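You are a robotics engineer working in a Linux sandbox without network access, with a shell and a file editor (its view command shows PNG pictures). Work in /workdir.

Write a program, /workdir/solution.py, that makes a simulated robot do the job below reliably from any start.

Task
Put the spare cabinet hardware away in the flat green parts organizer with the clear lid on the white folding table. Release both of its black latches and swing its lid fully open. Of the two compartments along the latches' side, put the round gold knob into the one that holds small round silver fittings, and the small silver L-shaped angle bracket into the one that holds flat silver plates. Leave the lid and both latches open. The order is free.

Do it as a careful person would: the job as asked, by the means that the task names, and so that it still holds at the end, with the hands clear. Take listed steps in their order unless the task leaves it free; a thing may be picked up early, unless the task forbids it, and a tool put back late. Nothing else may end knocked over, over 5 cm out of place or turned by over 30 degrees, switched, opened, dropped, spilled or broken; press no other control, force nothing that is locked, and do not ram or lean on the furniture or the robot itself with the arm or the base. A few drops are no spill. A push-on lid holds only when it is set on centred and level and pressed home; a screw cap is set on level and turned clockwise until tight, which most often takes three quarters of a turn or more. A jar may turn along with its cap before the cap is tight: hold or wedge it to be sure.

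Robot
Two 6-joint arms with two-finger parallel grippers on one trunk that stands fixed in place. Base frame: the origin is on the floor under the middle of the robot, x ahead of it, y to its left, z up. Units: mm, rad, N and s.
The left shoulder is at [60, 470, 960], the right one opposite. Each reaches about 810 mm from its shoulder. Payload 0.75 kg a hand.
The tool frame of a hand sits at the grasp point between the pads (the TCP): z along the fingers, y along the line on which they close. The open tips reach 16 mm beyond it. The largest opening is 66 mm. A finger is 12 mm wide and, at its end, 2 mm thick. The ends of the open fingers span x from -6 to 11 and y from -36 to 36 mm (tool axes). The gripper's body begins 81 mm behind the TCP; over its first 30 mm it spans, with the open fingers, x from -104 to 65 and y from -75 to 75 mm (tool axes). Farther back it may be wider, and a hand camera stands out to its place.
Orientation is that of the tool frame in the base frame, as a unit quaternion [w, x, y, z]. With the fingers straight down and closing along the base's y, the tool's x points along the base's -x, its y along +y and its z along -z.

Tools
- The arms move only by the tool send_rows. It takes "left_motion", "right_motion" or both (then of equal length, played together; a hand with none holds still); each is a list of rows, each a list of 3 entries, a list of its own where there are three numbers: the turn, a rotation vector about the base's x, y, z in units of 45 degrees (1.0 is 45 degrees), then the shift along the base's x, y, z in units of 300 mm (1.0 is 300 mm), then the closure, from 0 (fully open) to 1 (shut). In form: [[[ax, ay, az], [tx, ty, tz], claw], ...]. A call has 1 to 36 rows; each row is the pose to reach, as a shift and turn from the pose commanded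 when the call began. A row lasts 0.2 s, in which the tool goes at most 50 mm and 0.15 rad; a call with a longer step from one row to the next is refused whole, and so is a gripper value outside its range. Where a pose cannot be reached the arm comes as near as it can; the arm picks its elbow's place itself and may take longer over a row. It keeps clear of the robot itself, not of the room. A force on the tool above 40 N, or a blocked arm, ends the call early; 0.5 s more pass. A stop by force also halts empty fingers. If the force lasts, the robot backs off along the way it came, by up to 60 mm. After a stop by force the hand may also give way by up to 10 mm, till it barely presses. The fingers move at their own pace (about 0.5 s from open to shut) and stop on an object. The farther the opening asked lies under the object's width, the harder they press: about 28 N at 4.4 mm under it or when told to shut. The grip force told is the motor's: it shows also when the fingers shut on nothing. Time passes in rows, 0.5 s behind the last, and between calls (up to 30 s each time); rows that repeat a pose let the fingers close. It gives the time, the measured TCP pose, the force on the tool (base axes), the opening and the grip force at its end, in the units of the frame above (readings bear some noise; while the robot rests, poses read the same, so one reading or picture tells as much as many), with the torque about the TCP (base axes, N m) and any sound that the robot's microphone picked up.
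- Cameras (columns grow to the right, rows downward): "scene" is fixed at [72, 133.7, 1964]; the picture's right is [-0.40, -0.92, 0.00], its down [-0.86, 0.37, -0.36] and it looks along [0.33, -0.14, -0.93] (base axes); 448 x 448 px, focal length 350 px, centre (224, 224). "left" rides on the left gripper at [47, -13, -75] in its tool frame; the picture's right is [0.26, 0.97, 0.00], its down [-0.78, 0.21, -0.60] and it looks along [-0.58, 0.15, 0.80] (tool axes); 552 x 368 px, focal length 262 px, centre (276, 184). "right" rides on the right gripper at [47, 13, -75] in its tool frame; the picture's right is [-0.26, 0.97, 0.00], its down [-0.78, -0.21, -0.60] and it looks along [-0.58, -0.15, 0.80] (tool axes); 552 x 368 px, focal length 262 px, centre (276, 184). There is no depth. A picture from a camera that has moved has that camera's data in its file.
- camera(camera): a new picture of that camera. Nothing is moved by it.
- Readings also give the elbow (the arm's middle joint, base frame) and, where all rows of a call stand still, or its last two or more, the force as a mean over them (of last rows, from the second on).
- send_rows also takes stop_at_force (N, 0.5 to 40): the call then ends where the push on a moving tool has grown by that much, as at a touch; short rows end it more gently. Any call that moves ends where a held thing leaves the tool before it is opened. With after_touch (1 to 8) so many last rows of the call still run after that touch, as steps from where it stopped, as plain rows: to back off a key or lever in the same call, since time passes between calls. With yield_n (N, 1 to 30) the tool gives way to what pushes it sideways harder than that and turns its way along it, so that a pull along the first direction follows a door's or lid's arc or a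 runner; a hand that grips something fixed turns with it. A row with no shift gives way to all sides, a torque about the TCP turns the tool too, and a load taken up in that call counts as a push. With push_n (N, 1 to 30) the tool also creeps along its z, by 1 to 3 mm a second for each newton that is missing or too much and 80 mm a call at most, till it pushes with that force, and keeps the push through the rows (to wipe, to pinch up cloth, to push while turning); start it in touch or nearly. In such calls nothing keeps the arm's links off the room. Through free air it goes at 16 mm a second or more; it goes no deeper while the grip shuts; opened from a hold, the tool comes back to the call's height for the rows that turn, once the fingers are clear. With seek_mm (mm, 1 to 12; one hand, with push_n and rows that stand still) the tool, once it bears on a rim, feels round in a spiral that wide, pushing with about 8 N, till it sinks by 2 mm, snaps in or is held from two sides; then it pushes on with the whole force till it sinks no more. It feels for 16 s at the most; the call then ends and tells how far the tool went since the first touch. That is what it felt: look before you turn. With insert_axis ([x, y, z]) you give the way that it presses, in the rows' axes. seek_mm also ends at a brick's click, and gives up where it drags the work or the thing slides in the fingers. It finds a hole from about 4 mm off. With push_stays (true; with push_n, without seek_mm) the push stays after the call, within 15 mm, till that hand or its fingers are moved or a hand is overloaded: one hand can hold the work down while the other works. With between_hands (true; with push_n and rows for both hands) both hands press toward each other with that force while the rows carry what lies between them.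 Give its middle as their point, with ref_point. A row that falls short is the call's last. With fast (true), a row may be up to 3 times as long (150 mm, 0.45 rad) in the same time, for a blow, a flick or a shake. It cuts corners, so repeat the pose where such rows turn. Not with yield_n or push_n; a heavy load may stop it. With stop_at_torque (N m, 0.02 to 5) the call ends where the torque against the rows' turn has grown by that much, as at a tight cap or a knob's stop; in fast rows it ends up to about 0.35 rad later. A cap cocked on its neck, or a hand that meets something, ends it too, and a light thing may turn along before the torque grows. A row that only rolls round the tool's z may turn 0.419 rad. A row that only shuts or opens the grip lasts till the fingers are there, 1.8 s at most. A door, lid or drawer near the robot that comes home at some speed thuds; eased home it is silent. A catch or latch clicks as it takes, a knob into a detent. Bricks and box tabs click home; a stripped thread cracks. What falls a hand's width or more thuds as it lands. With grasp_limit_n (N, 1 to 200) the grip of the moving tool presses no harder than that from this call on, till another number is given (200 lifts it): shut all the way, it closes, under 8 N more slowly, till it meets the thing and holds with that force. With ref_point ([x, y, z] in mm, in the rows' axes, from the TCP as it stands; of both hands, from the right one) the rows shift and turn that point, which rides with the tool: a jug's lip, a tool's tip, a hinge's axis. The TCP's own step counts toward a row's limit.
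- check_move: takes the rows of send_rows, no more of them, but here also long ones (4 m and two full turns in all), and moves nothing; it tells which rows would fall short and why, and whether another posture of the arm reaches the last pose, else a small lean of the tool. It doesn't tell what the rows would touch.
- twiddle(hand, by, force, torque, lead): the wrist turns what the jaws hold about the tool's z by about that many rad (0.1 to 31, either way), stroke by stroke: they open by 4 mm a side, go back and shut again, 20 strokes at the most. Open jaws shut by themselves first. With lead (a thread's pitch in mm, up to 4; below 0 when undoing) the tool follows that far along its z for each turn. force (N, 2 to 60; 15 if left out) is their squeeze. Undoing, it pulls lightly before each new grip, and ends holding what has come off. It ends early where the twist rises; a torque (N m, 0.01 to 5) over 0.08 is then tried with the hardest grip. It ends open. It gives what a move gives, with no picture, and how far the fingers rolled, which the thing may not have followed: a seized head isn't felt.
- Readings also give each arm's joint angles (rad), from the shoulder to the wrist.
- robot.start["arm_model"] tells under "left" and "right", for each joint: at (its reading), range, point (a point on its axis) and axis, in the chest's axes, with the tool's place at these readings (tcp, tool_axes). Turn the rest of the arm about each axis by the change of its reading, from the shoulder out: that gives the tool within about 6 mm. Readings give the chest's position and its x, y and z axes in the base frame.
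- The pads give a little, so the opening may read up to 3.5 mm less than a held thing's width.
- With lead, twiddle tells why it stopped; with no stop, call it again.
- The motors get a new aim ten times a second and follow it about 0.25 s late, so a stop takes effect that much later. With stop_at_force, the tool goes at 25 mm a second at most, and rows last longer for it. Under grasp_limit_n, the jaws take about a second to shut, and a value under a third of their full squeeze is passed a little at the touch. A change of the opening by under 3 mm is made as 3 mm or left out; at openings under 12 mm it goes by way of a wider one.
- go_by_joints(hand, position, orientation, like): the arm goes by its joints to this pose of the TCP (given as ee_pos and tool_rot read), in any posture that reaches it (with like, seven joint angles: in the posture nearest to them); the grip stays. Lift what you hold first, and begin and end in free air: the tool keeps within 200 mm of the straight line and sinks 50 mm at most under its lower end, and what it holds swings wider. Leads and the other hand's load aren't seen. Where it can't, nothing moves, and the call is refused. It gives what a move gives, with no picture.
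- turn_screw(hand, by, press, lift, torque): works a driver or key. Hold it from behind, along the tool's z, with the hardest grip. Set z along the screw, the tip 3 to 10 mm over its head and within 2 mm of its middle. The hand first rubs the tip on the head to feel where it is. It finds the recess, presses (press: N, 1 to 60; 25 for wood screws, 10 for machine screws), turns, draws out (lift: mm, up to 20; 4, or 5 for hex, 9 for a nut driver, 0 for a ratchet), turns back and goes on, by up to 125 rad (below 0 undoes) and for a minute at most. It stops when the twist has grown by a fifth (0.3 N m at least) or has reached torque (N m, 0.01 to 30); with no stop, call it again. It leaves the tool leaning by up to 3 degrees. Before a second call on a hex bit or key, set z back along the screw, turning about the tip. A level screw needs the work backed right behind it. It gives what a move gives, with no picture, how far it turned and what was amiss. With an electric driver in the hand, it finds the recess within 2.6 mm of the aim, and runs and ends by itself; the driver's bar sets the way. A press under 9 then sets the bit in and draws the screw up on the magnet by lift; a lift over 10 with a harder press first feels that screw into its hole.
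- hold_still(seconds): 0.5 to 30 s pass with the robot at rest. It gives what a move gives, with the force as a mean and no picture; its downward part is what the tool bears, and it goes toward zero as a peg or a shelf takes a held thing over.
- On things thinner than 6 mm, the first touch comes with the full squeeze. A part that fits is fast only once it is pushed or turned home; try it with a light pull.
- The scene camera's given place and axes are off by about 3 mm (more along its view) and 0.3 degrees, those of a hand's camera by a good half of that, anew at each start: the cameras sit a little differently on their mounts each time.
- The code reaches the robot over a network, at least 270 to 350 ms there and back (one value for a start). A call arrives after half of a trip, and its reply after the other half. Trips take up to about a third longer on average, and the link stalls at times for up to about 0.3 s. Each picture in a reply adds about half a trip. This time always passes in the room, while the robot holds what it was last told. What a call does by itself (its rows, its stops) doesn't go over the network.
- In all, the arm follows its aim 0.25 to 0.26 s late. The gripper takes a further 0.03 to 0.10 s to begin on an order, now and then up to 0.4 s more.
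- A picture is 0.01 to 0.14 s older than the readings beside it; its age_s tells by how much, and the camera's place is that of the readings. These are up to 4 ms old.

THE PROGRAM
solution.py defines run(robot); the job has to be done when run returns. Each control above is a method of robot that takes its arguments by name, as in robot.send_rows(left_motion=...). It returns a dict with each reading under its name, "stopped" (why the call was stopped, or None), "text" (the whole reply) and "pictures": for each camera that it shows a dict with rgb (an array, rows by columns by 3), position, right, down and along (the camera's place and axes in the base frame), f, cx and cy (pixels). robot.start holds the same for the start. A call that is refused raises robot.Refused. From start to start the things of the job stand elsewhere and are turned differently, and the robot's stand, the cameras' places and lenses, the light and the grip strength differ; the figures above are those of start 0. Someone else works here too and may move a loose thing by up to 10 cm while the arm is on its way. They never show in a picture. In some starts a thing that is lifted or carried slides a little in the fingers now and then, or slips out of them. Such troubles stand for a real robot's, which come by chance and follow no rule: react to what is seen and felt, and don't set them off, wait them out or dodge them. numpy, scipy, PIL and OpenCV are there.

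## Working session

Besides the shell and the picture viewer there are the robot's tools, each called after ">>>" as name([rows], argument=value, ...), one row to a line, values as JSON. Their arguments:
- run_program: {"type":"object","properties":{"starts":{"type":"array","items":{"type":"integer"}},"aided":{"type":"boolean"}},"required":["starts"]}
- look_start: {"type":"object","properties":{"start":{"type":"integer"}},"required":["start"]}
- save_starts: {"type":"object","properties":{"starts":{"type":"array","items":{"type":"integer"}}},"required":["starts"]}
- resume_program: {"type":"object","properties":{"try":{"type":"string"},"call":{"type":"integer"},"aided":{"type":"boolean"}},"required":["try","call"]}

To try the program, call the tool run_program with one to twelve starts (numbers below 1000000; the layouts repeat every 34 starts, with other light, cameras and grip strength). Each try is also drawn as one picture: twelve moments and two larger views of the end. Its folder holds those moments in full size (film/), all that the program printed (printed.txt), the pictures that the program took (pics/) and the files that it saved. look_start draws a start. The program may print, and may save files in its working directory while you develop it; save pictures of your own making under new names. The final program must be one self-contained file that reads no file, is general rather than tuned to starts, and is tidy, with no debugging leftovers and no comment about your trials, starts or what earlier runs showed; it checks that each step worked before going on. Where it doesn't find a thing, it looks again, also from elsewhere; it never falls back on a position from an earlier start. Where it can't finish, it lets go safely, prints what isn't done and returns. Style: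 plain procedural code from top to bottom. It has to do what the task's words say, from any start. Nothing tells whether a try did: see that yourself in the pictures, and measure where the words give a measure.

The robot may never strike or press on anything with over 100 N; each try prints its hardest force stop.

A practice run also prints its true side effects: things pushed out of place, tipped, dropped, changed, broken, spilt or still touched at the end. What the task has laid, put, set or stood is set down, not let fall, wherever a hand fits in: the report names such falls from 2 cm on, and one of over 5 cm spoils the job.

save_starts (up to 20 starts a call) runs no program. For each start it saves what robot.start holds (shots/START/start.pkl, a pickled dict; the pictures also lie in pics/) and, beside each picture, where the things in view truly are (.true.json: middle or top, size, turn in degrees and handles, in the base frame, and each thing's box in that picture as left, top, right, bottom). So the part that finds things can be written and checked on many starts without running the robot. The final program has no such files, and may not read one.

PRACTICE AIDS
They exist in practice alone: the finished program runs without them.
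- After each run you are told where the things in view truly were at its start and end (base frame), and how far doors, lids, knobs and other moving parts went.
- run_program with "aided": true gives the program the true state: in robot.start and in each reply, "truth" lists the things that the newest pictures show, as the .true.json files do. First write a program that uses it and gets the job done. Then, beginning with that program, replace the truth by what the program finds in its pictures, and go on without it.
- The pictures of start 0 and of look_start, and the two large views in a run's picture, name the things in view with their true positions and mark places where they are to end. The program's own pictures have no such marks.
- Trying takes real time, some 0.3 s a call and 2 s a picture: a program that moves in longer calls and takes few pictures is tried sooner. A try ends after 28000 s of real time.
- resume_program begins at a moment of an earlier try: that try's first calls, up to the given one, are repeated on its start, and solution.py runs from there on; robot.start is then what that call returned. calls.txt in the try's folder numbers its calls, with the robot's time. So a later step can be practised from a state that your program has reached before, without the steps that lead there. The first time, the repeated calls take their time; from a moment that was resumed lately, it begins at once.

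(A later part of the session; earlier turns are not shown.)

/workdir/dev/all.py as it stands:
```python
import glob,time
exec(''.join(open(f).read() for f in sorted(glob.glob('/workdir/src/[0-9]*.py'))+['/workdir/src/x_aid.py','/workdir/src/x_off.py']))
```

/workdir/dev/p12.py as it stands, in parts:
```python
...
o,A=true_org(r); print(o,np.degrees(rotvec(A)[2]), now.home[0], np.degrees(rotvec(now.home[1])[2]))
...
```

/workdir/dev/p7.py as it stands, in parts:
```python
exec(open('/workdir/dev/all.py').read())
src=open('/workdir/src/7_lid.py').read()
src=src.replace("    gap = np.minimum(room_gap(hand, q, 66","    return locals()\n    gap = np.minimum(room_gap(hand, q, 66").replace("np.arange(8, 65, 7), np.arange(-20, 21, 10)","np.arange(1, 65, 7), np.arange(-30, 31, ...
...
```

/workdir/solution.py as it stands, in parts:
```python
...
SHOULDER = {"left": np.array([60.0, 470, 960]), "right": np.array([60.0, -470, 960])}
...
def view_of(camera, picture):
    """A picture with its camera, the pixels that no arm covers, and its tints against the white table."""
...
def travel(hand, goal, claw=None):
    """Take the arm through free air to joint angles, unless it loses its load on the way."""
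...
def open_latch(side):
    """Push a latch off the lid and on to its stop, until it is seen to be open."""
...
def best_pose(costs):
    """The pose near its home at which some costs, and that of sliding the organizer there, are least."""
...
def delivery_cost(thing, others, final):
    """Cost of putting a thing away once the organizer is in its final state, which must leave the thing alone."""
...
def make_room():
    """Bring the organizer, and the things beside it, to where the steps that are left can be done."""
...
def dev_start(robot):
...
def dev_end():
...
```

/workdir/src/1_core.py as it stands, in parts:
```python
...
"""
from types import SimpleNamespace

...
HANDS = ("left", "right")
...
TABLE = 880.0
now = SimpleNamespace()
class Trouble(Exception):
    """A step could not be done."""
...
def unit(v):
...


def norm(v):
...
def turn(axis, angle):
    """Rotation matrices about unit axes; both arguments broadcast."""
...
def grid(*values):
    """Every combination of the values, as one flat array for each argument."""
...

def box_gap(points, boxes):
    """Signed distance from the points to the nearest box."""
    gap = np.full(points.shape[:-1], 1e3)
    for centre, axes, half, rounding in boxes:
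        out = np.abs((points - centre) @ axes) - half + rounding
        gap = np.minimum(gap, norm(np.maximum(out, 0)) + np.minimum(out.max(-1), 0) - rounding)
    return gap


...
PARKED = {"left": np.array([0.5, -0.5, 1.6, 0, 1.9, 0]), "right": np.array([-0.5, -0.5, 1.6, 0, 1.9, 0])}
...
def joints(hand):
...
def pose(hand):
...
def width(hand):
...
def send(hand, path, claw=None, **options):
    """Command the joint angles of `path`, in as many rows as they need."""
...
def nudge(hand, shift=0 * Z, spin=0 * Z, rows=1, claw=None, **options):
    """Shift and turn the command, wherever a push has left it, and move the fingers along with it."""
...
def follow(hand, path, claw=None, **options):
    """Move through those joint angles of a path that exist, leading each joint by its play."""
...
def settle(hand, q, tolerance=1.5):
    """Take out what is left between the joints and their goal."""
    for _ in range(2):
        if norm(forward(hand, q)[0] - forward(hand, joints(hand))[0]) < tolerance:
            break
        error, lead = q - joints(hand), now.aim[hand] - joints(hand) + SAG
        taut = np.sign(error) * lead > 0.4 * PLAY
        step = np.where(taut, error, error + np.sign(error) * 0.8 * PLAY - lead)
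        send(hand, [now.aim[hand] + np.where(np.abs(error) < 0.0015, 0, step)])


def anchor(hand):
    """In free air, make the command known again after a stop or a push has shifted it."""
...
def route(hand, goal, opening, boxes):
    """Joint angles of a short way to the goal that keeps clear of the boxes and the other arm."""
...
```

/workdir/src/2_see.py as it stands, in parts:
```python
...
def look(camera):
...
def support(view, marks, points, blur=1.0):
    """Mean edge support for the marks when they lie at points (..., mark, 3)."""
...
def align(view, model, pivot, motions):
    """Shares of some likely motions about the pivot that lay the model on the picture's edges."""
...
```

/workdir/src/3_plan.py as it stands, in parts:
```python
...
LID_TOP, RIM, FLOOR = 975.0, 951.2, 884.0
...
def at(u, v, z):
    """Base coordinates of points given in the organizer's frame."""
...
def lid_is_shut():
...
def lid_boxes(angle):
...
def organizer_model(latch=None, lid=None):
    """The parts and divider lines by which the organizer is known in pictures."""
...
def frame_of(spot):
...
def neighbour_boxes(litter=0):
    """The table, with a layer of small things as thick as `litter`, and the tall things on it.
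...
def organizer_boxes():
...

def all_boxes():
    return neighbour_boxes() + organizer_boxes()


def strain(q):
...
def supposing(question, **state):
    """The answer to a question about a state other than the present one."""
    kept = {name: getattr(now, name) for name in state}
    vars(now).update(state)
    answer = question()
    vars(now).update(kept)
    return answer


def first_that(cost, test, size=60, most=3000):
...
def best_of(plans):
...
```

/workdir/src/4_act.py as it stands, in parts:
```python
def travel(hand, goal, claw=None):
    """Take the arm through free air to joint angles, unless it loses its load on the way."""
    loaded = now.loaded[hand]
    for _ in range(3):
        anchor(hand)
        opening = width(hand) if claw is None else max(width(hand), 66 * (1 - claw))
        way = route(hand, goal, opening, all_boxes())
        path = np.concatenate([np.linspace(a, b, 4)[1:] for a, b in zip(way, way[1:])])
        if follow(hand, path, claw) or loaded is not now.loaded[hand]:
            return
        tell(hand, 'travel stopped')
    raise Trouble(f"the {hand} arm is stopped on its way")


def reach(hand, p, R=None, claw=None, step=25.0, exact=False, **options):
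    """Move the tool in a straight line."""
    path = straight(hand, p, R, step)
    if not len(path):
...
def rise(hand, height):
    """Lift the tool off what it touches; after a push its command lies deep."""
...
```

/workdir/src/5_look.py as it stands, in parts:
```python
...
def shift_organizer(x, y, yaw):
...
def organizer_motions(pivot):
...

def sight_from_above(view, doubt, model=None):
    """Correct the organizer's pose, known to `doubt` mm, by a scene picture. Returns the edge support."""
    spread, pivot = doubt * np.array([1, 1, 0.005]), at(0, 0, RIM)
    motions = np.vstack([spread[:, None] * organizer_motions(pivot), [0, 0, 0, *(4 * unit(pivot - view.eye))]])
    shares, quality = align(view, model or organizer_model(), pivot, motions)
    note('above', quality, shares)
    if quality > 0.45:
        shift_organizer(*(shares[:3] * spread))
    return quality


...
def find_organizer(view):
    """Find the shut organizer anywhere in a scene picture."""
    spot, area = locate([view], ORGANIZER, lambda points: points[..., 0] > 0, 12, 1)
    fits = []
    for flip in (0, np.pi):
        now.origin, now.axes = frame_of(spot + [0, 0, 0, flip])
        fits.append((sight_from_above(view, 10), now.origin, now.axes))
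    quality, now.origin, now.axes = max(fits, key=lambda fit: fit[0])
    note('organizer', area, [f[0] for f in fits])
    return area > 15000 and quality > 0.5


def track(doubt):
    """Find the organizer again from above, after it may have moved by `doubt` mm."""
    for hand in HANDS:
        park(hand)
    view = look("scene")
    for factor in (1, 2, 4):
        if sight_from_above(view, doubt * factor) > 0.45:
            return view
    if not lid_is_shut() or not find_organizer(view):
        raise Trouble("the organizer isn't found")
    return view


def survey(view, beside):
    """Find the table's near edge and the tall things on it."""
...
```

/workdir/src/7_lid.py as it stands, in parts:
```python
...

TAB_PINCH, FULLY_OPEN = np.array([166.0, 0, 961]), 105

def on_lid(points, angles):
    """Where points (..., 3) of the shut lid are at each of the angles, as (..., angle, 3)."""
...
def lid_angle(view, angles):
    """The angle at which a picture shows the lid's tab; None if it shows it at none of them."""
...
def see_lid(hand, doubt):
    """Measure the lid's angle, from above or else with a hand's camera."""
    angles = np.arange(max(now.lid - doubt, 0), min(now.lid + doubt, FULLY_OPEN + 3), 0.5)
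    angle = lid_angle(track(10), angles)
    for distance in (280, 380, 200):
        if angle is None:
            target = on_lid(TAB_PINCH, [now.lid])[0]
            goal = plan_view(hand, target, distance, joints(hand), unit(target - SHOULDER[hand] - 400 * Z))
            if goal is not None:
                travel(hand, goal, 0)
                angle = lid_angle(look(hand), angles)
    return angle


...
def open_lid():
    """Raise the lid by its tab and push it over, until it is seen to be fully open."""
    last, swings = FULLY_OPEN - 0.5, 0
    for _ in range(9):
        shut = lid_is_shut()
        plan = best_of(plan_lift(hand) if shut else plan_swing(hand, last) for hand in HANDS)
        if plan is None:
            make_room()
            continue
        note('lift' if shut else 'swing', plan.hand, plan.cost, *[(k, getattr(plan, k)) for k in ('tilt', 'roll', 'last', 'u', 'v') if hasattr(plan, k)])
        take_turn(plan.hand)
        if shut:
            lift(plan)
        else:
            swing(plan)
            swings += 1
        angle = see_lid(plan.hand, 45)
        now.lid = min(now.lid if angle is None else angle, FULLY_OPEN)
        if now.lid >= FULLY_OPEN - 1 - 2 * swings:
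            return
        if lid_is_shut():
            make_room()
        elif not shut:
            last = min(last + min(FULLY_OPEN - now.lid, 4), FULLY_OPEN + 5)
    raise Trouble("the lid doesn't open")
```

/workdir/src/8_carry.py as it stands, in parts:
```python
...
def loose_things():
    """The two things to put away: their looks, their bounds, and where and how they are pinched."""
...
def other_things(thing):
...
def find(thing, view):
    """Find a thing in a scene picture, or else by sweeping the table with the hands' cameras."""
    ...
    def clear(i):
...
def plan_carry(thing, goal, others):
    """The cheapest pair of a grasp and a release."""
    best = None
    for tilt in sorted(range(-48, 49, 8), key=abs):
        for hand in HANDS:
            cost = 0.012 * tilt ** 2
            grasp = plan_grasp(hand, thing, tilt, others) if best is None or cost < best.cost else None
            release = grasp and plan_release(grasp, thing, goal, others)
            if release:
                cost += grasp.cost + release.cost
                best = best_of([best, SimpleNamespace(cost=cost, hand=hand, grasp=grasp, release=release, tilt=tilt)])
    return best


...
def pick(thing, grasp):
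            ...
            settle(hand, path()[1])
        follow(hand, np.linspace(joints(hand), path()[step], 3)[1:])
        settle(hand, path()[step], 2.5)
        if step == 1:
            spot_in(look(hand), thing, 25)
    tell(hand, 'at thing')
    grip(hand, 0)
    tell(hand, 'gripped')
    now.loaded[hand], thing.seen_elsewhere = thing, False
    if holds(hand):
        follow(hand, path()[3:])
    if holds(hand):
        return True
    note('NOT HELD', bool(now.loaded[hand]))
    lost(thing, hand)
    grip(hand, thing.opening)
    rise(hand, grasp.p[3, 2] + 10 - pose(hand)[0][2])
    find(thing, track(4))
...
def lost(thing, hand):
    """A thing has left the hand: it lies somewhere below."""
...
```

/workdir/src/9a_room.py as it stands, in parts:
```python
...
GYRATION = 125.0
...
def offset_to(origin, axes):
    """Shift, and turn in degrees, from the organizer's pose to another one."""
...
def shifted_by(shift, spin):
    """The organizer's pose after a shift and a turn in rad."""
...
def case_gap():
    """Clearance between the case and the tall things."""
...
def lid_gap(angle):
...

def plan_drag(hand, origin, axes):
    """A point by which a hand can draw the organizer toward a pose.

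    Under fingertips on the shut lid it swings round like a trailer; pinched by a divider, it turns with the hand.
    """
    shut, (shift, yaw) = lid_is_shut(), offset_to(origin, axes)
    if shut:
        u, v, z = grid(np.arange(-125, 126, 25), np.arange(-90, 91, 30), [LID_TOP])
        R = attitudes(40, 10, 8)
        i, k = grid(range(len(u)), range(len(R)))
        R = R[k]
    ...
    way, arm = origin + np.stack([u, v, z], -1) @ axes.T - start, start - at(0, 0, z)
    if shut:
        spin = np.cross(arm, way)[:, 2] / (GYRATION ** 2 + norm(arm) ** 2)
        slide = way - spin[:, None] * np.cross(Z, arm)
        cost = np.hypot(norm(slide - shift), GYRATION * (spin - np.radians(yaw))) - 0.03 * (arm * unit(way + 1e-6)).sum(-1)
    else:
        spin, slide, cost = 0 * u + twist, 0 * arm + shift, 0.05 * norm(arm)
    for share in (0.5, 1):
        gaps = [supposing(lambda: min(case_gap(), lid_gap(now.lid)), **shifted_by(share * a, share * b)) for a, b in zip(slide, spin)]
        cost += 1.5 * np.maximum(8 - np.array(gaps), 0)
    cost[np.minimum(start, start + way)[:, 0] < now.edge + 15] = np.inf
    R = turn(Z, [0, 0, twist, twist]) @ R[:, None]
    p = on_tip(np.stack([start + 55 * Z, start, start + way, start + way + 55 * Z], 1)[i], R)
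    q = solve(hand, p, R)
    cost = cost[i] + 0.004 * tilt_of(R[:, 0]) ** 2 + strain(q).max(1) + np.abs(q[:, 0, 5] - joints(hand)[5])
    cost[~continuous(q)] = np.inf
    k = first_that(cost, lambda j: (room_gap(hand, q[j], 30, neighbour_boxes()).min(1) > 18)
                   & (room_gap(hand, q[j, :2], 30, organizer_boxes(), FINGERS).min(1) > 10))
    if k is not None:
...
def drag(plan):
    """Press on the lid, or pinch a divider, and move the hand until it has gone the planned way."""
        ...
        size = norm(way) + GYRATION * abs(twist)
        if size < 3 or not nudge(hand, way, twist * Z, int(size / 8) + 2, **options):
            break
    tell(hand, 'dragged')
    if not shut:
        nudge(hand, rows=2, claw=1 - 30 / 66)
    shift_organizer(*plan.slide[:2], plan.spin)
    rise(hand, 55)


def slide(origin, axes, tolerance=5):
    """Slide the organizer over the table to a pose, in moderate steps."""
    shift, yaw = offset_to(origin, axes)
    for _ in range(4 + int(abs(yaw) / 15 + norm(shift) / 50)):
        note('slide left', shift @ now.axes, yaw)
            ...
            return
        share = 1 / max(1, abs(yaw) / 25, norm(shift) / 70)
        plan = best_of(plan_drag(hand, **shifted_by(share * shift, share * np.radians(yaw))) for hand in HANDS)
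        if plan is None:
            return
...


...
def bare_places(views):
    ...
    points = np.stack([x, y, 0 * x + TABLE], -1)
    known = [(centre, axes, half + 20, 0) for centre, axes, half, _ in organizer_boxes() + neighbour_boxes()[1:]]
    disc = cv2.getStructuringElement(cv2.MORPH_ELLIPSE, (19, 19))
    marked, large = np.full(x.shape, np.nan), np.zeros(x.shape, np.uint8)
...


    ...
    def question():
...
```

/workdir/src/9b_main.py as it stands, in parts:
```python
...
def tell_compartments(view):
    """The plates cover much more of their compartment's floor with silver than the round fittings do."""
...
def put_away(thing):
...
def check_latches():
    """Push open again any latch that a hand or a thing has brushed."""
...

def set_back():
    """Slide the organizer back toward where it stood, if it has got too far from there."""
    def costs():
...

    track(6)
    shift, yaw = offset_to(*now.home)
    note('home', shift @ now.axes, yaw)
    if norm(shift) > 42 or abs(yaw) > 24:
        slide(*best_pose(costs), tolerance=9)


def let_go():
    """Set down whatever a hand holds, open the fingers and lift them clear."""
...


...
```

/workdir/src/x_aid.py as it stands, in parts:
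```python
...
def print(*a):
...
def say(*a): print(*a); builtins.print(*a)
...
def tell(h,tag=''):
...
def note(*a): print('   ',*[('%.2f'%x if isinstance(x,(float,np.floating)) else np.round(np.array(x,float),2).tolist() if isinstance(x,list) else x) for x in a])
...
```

```bash
cd /workdir; grep -c "travel stopped" runs/0{2,3}*/log.txt | grep -v ":0"; grep -h "travel stopped" runs/0{2,3}*/log.txt | grep -v "t 5[3-6]" | cut -c1-210 | tail -12; echo; grep -h -o -E "above [0-9.]+" runs/0{29,30,31}*/log.txt | awk '{printf "%.1f\n",$2}' | sort | uniq -c | tr '\n' ' '; echo;  grep -h -o -E "sight [a-z]+ \[[0-9., ]+\]" runs/0{29,30,31}*/log.txt | python -c "
import sys,collections
c=collections.Counter(round(max(eval(l[l.index('['):])),1) for l in sys.stdin); print(sorted(c.items()))"; grep -E "above 0.[0-6]" runs/0{29,30,31}*/log.txt | grep -v start37 | awk '{print $1,$3}' | sed 's/runs.//; s/.log.txt//' | tr '\n' ';'
```

```text
runs/029_start7/log.txt:1
runs/031_start37/log.txt:5
travel stopped right t 388.4 tip [ 380.2  191.  1027.3] F [-2.0, 0.5, -0.5] w 56.0 stopped in row 3 (right hand): the force on the tool passed its limit at 40 N (the readings are from after the stop); the comma

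      4 0.1       4 0.2       8 0.3       9 0.4       2 0.5       3 0.6     128 0.7      82 0.8     120 0.9     109 1.0 
[(0.0, 1), (0.1, 1), (0.2, 1), (0.5, 4), (0.6, 21), (0.7, 58), (0.8, 93), (0.9, 77), (1.0, 11)]
029_start0: 0.37;029_start1: 0.39;029_start11: 0.42;029_start19: 0.32;029_start22: 0.31;029_start22: 0.66;029_start22: 0.66;029_start26: 0.31;029_start3: 0.23;029_start7: 0.39;030_start1: 0.39;030_start11: 0.42;030_start26: 0.31;030_start3: 0.24;030_start3: 0.58;030_start7: 0.39;030_start7: 0.68;031_start18: 0.26;031_start2: 0.37;031_start4: 0.23;031_start4: 0.69;031_start4: 0.65;031_start4: 0.67;031_start5: 0.27;031_start60: 0.36;031_start60: 0.52;031_start60: 0.62;
```

```bash
cd /workdir; cp -r src dev/src_031; python - <<'EOF'
import re
def sub(f,a,b):
    s=open(f).read(); assert s.count(a)==1,(f,a,s.count(a)); open(f,'w').write(s.replace(a,b))

sub('src/1_core.py','''def box_gap(points, boxes):''','''def grown(boxes, margin):
    return [(centre, axes, half + margin, rounding + margin) for centre, axes, half, rounding in boxes]


def box_gap(points, boxes):''')

sub('src/3_plan.py','''def all_boxes():
    return neighbour_boxes() + organizer_boxes()
''','''def all_boxes():
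    """What a travelling arm keeps clear of; an open lid may have sunk back a little."""
    return neighbour_boxes() + organizer_boxes() + (lid_boxes(now.lid - 5) if now.lid > 80 else [])
''')
sub('src/3_plan.py','''    vars(now).update(state)
    answer = question()
    vars(now).update(kept)
    return answer
''','''    vars(now).update(state)
    try:
        return question()
    finally:
        vars(now).update(kept)
''')

sub('src/4_act.py','''    """Take the arm through free air to joint angles, unless it loses its load on the way."""
    loaded = now.loaded[hand]
    for _ in range(3):
        anchor(hand)
        opening = width(hand) if claw is None else max(width(hand), 66 * (1 - claw))
        way = route(hand, goal, opening, all_boxes())
        path = np.concatenate([np.linspace(a, b, 4)[1:] for a, b in zip(way, way[1:])])
        if follow(hand, path, claw) or loaded is not now.loaded[hand]:
            return
        tell(hand, 'travel stopped')
''','''    """Take the arm through free air to joint angles, unless it loses its load on the way.

    Where it is stopped, it goes back, and then gives everything a wider berth.
    """
    loaded = now.loaded[hand]
    for berth in (0, 15, 30):
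        anchor(hand)
        opening = width(hand) if claw is None else max(width(hand), 66 * (1 - claw))
        way = route(hand, goal, opening, grown(all_boxes(), berth))
        path = np.concatenate([way[:1]] + [np.linspace(a, b, 4)[1:] for a, b in zip(way, way[1:])])
        if follow(hand, path[1:], claw) or loaded is not now.loaded[hand]:
            return
        tell(hand, 'travel stopped')
        anchor(hand)
        follow(hand, path[max(np.argmin(norm(path - joints(hand))) - 1, 0)::-1][:2])
''')

sub('src/5_look.py','''def sight_from_above(view, doubt, model=None):
    """Correct the organizer's pose, known to `doubt` mm, by a scene picture. Returns the edge support."""
    spread, pivot = doubt * np.array([1, 1, 0.005]), at(0, 0, RIM)
    motions = np.vstack([spread[:, None] * organizer_motions(pivot), [0, 0, 0, *(4 * unit(pivot - view.eye))]])
    shares, quality = align(view, model or organizer_model(), pivot, motions)
    note('above', quality, shares)
    if quality > 0.45:
        shift_organizer(*(shares[:3] * spread))
    return quality
''','''def fit_from_above(view, doubt):
    """Edge support, origin and axes of the organizer in a scene picture; its pose is known to `doubt` mm."""
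    spread, pivot = doubt * np.array([1, 1, 0.005]), at(0, 0, RIM)
    motions = np.vstack([spread[:, None] * organizer_motions(pivot), [0, 0, 0, *(4 * unit(pivot - view.eye))]])
    shares, quality = align(view, organizer_model(), pivot, motions)
    note('above', quality, shares)
    x, y, yaw = shares[:3] * spread
    return quality, now.origin + [x, y, 0], turn(Z, yaw) @ now.axes


def adopt(fits, least):
    """Take the best of some fits as the organizer's pose, if it is good enough."""
    quality, origin, axes = max(fits, key=lambda fit: fit[0])
    if quality > least:
        now.origin, now.axes = origin, axes
    return quality > least


def sight_from_above(view, doubt, least):
    """Correct the organizer's pose by a scene picture, searching wider while the fit is poor."""
    fits = []
    for spread in (doubt, 20, 45):
        fits.append(fit_from_above(view, spread))
        if fits[-1][0] > 0.7:
            break
    return adopt(fits, least)
''')
sub('src/5_look.py','''    fits = []
    for flip in (0, np.pi):
        now.origin, now.axes = frame_of(spot + [0, 0, 0, flip])
        fits.append((sight_from_above(view, 10), now.origin, now.axes))
    quality, now.origin, now.axes = max(fits, key=lambda fit: fit[0])
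    note('organizer', area, [f[0] for f in fits])
    return area > 15000 and quality > 0.5
''','''    fits = [supposing(lambda: fit_from_above(view, 10), origin=origin, axes=axes, lid=0)
            for origin, axes in (frame_of(spot), frame_of(spot + [0, 0, 0, np.pi]))]
    note('organizer', area, [f[0] for f in fits])
    return area > 15000 and adopt(fits, 0.5)
''')
sub('src/5_look.py','''    view = look("scene")
    for factor in (1, 2, 4):
        if sight_from_above(view, doubt * factor) > 0.45:
            return view
    if not lid_is_shut() or not find_organizer(view):
        raise Trouble("the organizer isn't found")
    return view
''','''    for _ in range(2):
        view = look("scene")
        if sight_from_above(view, doubt, 0.48) or find_organizer(view):
            return view
    raise Trouble("the organizer isn't found")
''')

sub('src/9a_room.py','''def plan_drag(hand, origin, axes):
    """A point by which a hand can draw the organizer toward a pose.
''','''def gap_after(shift, spin):
    return supposing(lambda: min(case_gap(), lid_gap(now.lid)), **shifted_by(shift, spin))


def next_leg(shift, yaw):
    """The first leg of a slide: where the straight way is tight, the turn is made at a place with more room."""
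    goal = np.array([shift[0], shift[1], GYRATION * np.radians(yaw)])
    need = min(gap_after(0 * Z, 0), gap_after(shift, np.radians(yaw)), 10 if lid_is_shut() else 22) - 2
    places = [distance * turn(Z, heading) @ X for distance, heading in zip(*grid([25, 45, 65, 85], np.arange(12) * np.pi / 6))]

    def cost(way):
        legs = list(zip([0 * Z] + way, way))
        poses = np.concatenate([np.linspace(a, b, int(norm(b - a) / 14) + 2) for a, b in legs])
        tightest = min(gap_after(p * [1, 1, 0], p[2] / GYRATION) for p in poses)
        overhang = now.edge + 70 - now.origin[0] - poses[:, 0].min()
        return sum(8 + 0.15 * norm(b - a) for a, b in legs) + 4 * max(need - tightest, 0) + 2 * max(overhang, 0)

    ways = [[goal], [goal * Z, goal]] + [[place, place + goal * Z, goal] for place in places]
    leg = min(ways, key=cost)[0]
    leg /= max(1, abs(np.degrees(leg[2] / GYRATION)) / 25, norm(leg[:2]) / 70)
    note('leg', leg @ now.axes)
    return leg * [1, 1, 0], leg[2] / GYRATION


def plan_drag(hand, origin, axes):
    """A point by which a hand can draw the organizer toward a pose.
''')
sub('src/9a_room.py','''        gaps = [supposing(lambda: min(case_gap(), lid_gap(now.lid)), **shifted_by(share * a, share * b)) for a, b in zip(slide, spin)]
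        cost += 1.5 * np.maximum(8 - np.array(gaps), 0)
''','''        cost += [1.5 * max(8 - gap_after(share * a, share * b), 0) for a, b in zip(slide, spin)]
''')
sub('src/9a_room.py','''        if size < 3 or not nudge(hand, way, twist * Z, int(size / 8) + 2, **options):
            break
''','''        if size < 3 or width(hand) > 5.5 or not nudge(hand, way, twist * Z, int(size / 8) + 2, **options):
            break
''')
sub('src/9a_room.py','''    shift_organizer(*plan.slide[:2], plan.spin)
    rise(hand, 55)
''','''    shift_organizer(*plan.slide[:2], plan.spin)
    rise(hand, 55)
    if not shut:
        sight_from_above(look("scene"), 8, 0.6)
''')
sub('src/9a_room.py','''    for _ in range(4 + int(abs(yaw) / 15 + norm(shift) / 50)):''','''    for _ in range(5 + int(abs(yaw) / 15 + norm(shift) / 50)):''')
sub('src/9a_room.py','''        share = 1 / max(1, abs(yaw) / 25, norm(shift) / 70)
        plan = best_of(plan_drag(hand, **shifted_by(share * shift, share * np.radians(yaw))) for hand in HANDS)
''','''        stage = shifted_by(*next_leg(shift, yaw))
        plan = best_of(plan_drag(hand, **stage) for hand in HANDS)
''')
sub('src/9a_room.py','''    known = [(centre, axes, half + 20, 0) for centre, axes, half, _ in organizer_boxes() + neighbour_boxes()[1:]]
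''','''    known = grown(organizer_boxes() + neighbour_boxes()[1:], 20)
''')
EOF
cat >> dev/p12.py <<'EOF'
import time
now.lid=105; now.latch={-1:60,1:60}
now.origin,now.axes=o+A@[-29.1,31.2,0],turn(Z,np.radians(54.1))@A
goal=o+A@[-11.1,23.4,0],turn(Z,np.radians(6))@A
for i in range(6):
    s,y=offset_to(*goal)
    if norm(s)<3 and abs(y)<2: break
    t=time.time(); a,b=next_leg(s,y); print(a,np.degrees(b),[round(float(gap_after(k*a,k*b)),1) for k in (0,.25,.5,.75,1)],round(time.time()-t,1))
    shift_organizer(*a[:2],b)
EOF
export OMP_NUM_THREADS=1; python dev/p12.py | tail -12
```

```text
0 0 0 [ 437.6 -246.     0. ] case 31.5 [np.float64(26.3), np.float64(26.7), np.float64(27.2), np.float64(27.7)]
-9 40.6 50 [ 404.9 -220.3    0. ] case 72.7 [np.float64(27.8), np.float64(35.3), np.float64(45.5), np.float64(52.3)]
    leg [25.  -1.5  0. ]
[ 0. 25.  0.] 0.0 [15.2, 21.3, 27.4, 33.6, 39.5] 1.2
    leg [ 11.2 -22.4   0. ]
[21.7 12.5  0. ] 0.0 [39.5, 42.2, 44.8, 47.5, 50.1] 1.2
    leg [  0.    0.  -54.5]
[-0. -0. -0.] -25.000000000000004 [50.1, 41.4, 30.2, 26.3, 25.6] 1.2
    leg [  0.    0.  -50.4]
[-0. -0. -0.] -23.099999999999994 [25.6, 27.4, 31.8, 39.9, 56.4] 0.9
    leg [-24.8 -20.6  -0. ]
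[ -2.8 -32.1  -0. ] -6.962995915461429e-15 [56.4, 50.3, 44.5, 39.1, 31.7] 0.7
```

```bash
cd /workdir; python - <<'EOF'
def sub(f,a,b):
    s=open(f).read(); assert s.count(a)==1,(f,a,s.count(a)); open(f,'w').write(s.replace(a,b))
sub('src/5_look.py','''        if sight_from_above(view, doubt, 0.48) or find_organizer(view):
            return view
''','''        if sight_from_above(view, doubt, 0.48):
            return view
        if find_organizer(view):
            now.lid = now.lid if lid_angle(view, np.arange(3.0)) is None else 0
            return view
''')
s=open('src/9b_main.py').read()
i=s.index('def let_go():')
s=s[:i]+'''def check_lid():
    """Sliding the organizer may have let its lid sink back."""
    angle = see_lid("left" if now.origin[1] > 0 else "right", FULLY_OPEN)
    now.lid = now.lid if angle is None else min(angle, FULLY_OPEN)
    if now.lid < OPEN_ENOUGH:
        raise Trouble("the lid hasn't stayed open")


def get_bearings():
    """Find the organizer and what stands round it, and keep its pose as its home."""
    for hand in HANDS:
        if now.reading is not now.robot.start:
            send(hand, [PARKED[hand]])
    view, beside = look("scene"), view_of("left", now.robot.start["pictures"]["left"])
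    if not find_organizer(view):
        raise Trouble("the organizer isn't found")
    survey(view, beside)
    now.home = now.origin, now.axes


def do_job():
    """Do whatever is left of the job."""
    if now.home is None:
        get_bearings()
    if len(now.things) == 2:
        tell_compartments(track(4))
    if lid_is_shut() and min(now.latch.values()) < 30:
        make_room()
        for side in (1, -1):
            if now.latch[side] < 30:
                open_latch(side)
    if now.lid < OPEN_ENOUGH:
        make_room()
        open_lid()
    view = track(4)
    if len(now.things) == 2:
        tell_compartments(view)
    for thing in now.things:
        find(thing, view)
    for thing in sorted(now.things, key=lambda thing: delivery_cost(thing, other_things(thing), {})):
        put_away(thing)
    check_latches()
    set_back()
    check_lid()
    track(4)


def let_go(hand):
    """Set down whatever a hand holds, if it can where it took it; open the fingers and lift them clear."""
    thing = now.loaded[hand]
    if thing:
        with suppress(Trouble):
            travel(hand, thing.taken_from)
        nudge(hand, (TABLE - pose(hand)[0][2]) * Z, stop_at_force=15)
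        lost(thing, hand)
    nudge(hand, rows=3, claw=max(1 - (width(hand) + 16) / 66, 0))
    rise(hand, max(1040 - pose(hand)[0][2], 0))


def left_undone():
    left = [f"the {thing.name} isn't put away" for thing in now.things]
    left += ["a latch isn't open" for angle in now.latch.values() if angle < 35]
    left += ["the lid isn't fully open"] * bool(now.lid < OPEN_ENOUGH)
    return left + ["the organizer isn't back in its place"] * out_of_place()


def set_up(robot):
    now.robot, now.reading = robot, robot.start
    now.offset, now.bias = ({hand: np.zeros(size) for hand in HANDS} for size in (3, 6))
    now.adrift, now.calibrated, now.loaded = (dict.fromkeys(HANDS, value) for value in (False, False, None))
    now.aim, now.claw = {hand: joints(hand) for hand in HANDS}, dict.fromkeys(HANDS, 0.0)
    now.latch, now.lid, now.things, now.table_views = {-1: 0.0, 1: 0.0}, 0.0, loose_things(), {}
    now.origin, now.axes, now.home = 0 * Z, np.eye(3), None
    now.beside = view_of("left", robot.start["pictures"]["left"])


def run(robot):
    set_up(robot)
    dev_start(robot)
    for step in [do_job] * 4 + [set_back] * 2:
        try:
            step()
            break
        except (Trouble, ValueError, robot.Refused) as trouble:
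            say(f"Setback: {trouble}.")
            dev_trace()
            for hand in HANDS:
                with suppress(robot.Refused):
                    let_go(hand)
    for what in left_undone():
        say(f"Not done: {what}.")
    dev_end()
'''
s=s.replace('''    for hand in HANDS:
        if now.reading is not now.robot.start:
            send(hand, [PARKED[hand]])
    view, beside = look("scene"), view_of("left", now.robot.start["pictures"]["left"])
    if not find_organizer(view):
        raise Trouble("the organizer isn't found")
    survey(view, beside)
''','''    view = look("scene")
    if not find_organizer(view):
        for hand in HANDS:
            follow(hand, PARKED[hand][None])
        raise Trouble("the organizer isn't found")
    survey(view, now.beside)
''')
s=s.replace('''def set_back():
    """Slide''','''def out_of_place():
    shift, yaw = offset_to(*(now.home or (now.origin, now.axes)))
    return bool(norm(shift) > 43 or abs(yaw) > 25)


def set_back():
    """Slide''')
s=s.replace('''    track(6)
    shift, yaw = offset_to(*now.home)
    note('home', shift @ now.axes, yaw)
    if norm(shift) > 42 or abs(yaw) > 24:
        slide(*best_pose(costs), tolerance=9)
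''','''    for tolerance in (9, 5):
        if now.home is not None:
            track(6)
            note('home', offset_to(*now.home)[0] @ now.axes, offset_to(*now.home)[1])
        if not out_of_place():
            return
        slide(*best_pose(costs), tolerance)
''')
open('src/9b_main.py','w').write(s)
sub('src/1_core.py','from types import SimpleNamespace','from contextlib import suppress\nfrom types import SimpleNamespace')
sub('src/7_lid.py','TAB_PINCH, FULLY_OPEN = np.array([166.0, 0, 961]), 105','TAB_PINCH, FULLY_OPEN, OPEN_ENOUGH = np.array([166.0, 0, 961]), 105, 98')
sub('src/7_lid.py','if now.lid >= FULLY_OPEN - 1 - 2 * swings:','if now.lid >= max(FULLY_OPEN - 1 - 2 * swings, OPEN_ENOUGH):')
sub('src/8_carry.py','''    now.loaded[hand], thing.seen_elsewhere = thing, False
''','''    now.loaded[hand], thing.seen_elsewhere, thing.taken_from = thing, False, path()[3]
''')
open('src/x_aid.py','a').write('''
def dev_trace():
    import traceback; print(traceback.format_exc()[-700:])
''')
EOF
./mk e22; grep -n "def see_lid" -A16 solution.py | head -3; python - <<'EOF'
import numpy as np
print(np.arange(max(105 - 105, 0), min(105 + 105, 108), 0.5).size)
EOF
```

```text
1134:def see_lid(hand, doubt):
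1135-    """Measure the lid's angle, from above or else with a hand's camera."""
1136-    angles = np.arange(max(now.lid - doubt, 0), min(now.lid + doubt, FULLY_OPEN + 3), 0.5)
216
```

```bash
cd /workdir; python - <<'EOF'
def sub(f,a,b):
    s=open(f).read(); assert s.count(a)==1,(f,a,s.count(a)); open(f,'w').write(s.replace(a,b))
sub('src/7_lid.py','def see_lid(hand, doubt):','def see_lid(doubt):')
sub('src/7_lid.py','''    for distance in (280, 380, 200):
        if angle is None:
            target = on_lid(TAB_PINCH, [now.lid])[0]
''','''    target = on_lid(TAB_PINCH, [now.lid])[0]
    hand = min(HANDS, key=lambda hand: (not now.calibrated[hand], norm(target - SHOULDER[hand])))
    for distance in (280, 380, 200):
        if angle is None:
''')
sub('src/7_lid.py','see_lid(plan.hand, 45)','see_lid(45)')
sub('src/9b_main.py','''see_lid("left" if now.origin[1] > 0 else "right", FULLY_OPEN)''','''see_lid(12) or see_lid(FULLY_OPEN)''')
EOF
./mk e22; python -m pyflakes solution.py 2>/dev/null | head
```

```text
(no output)
```

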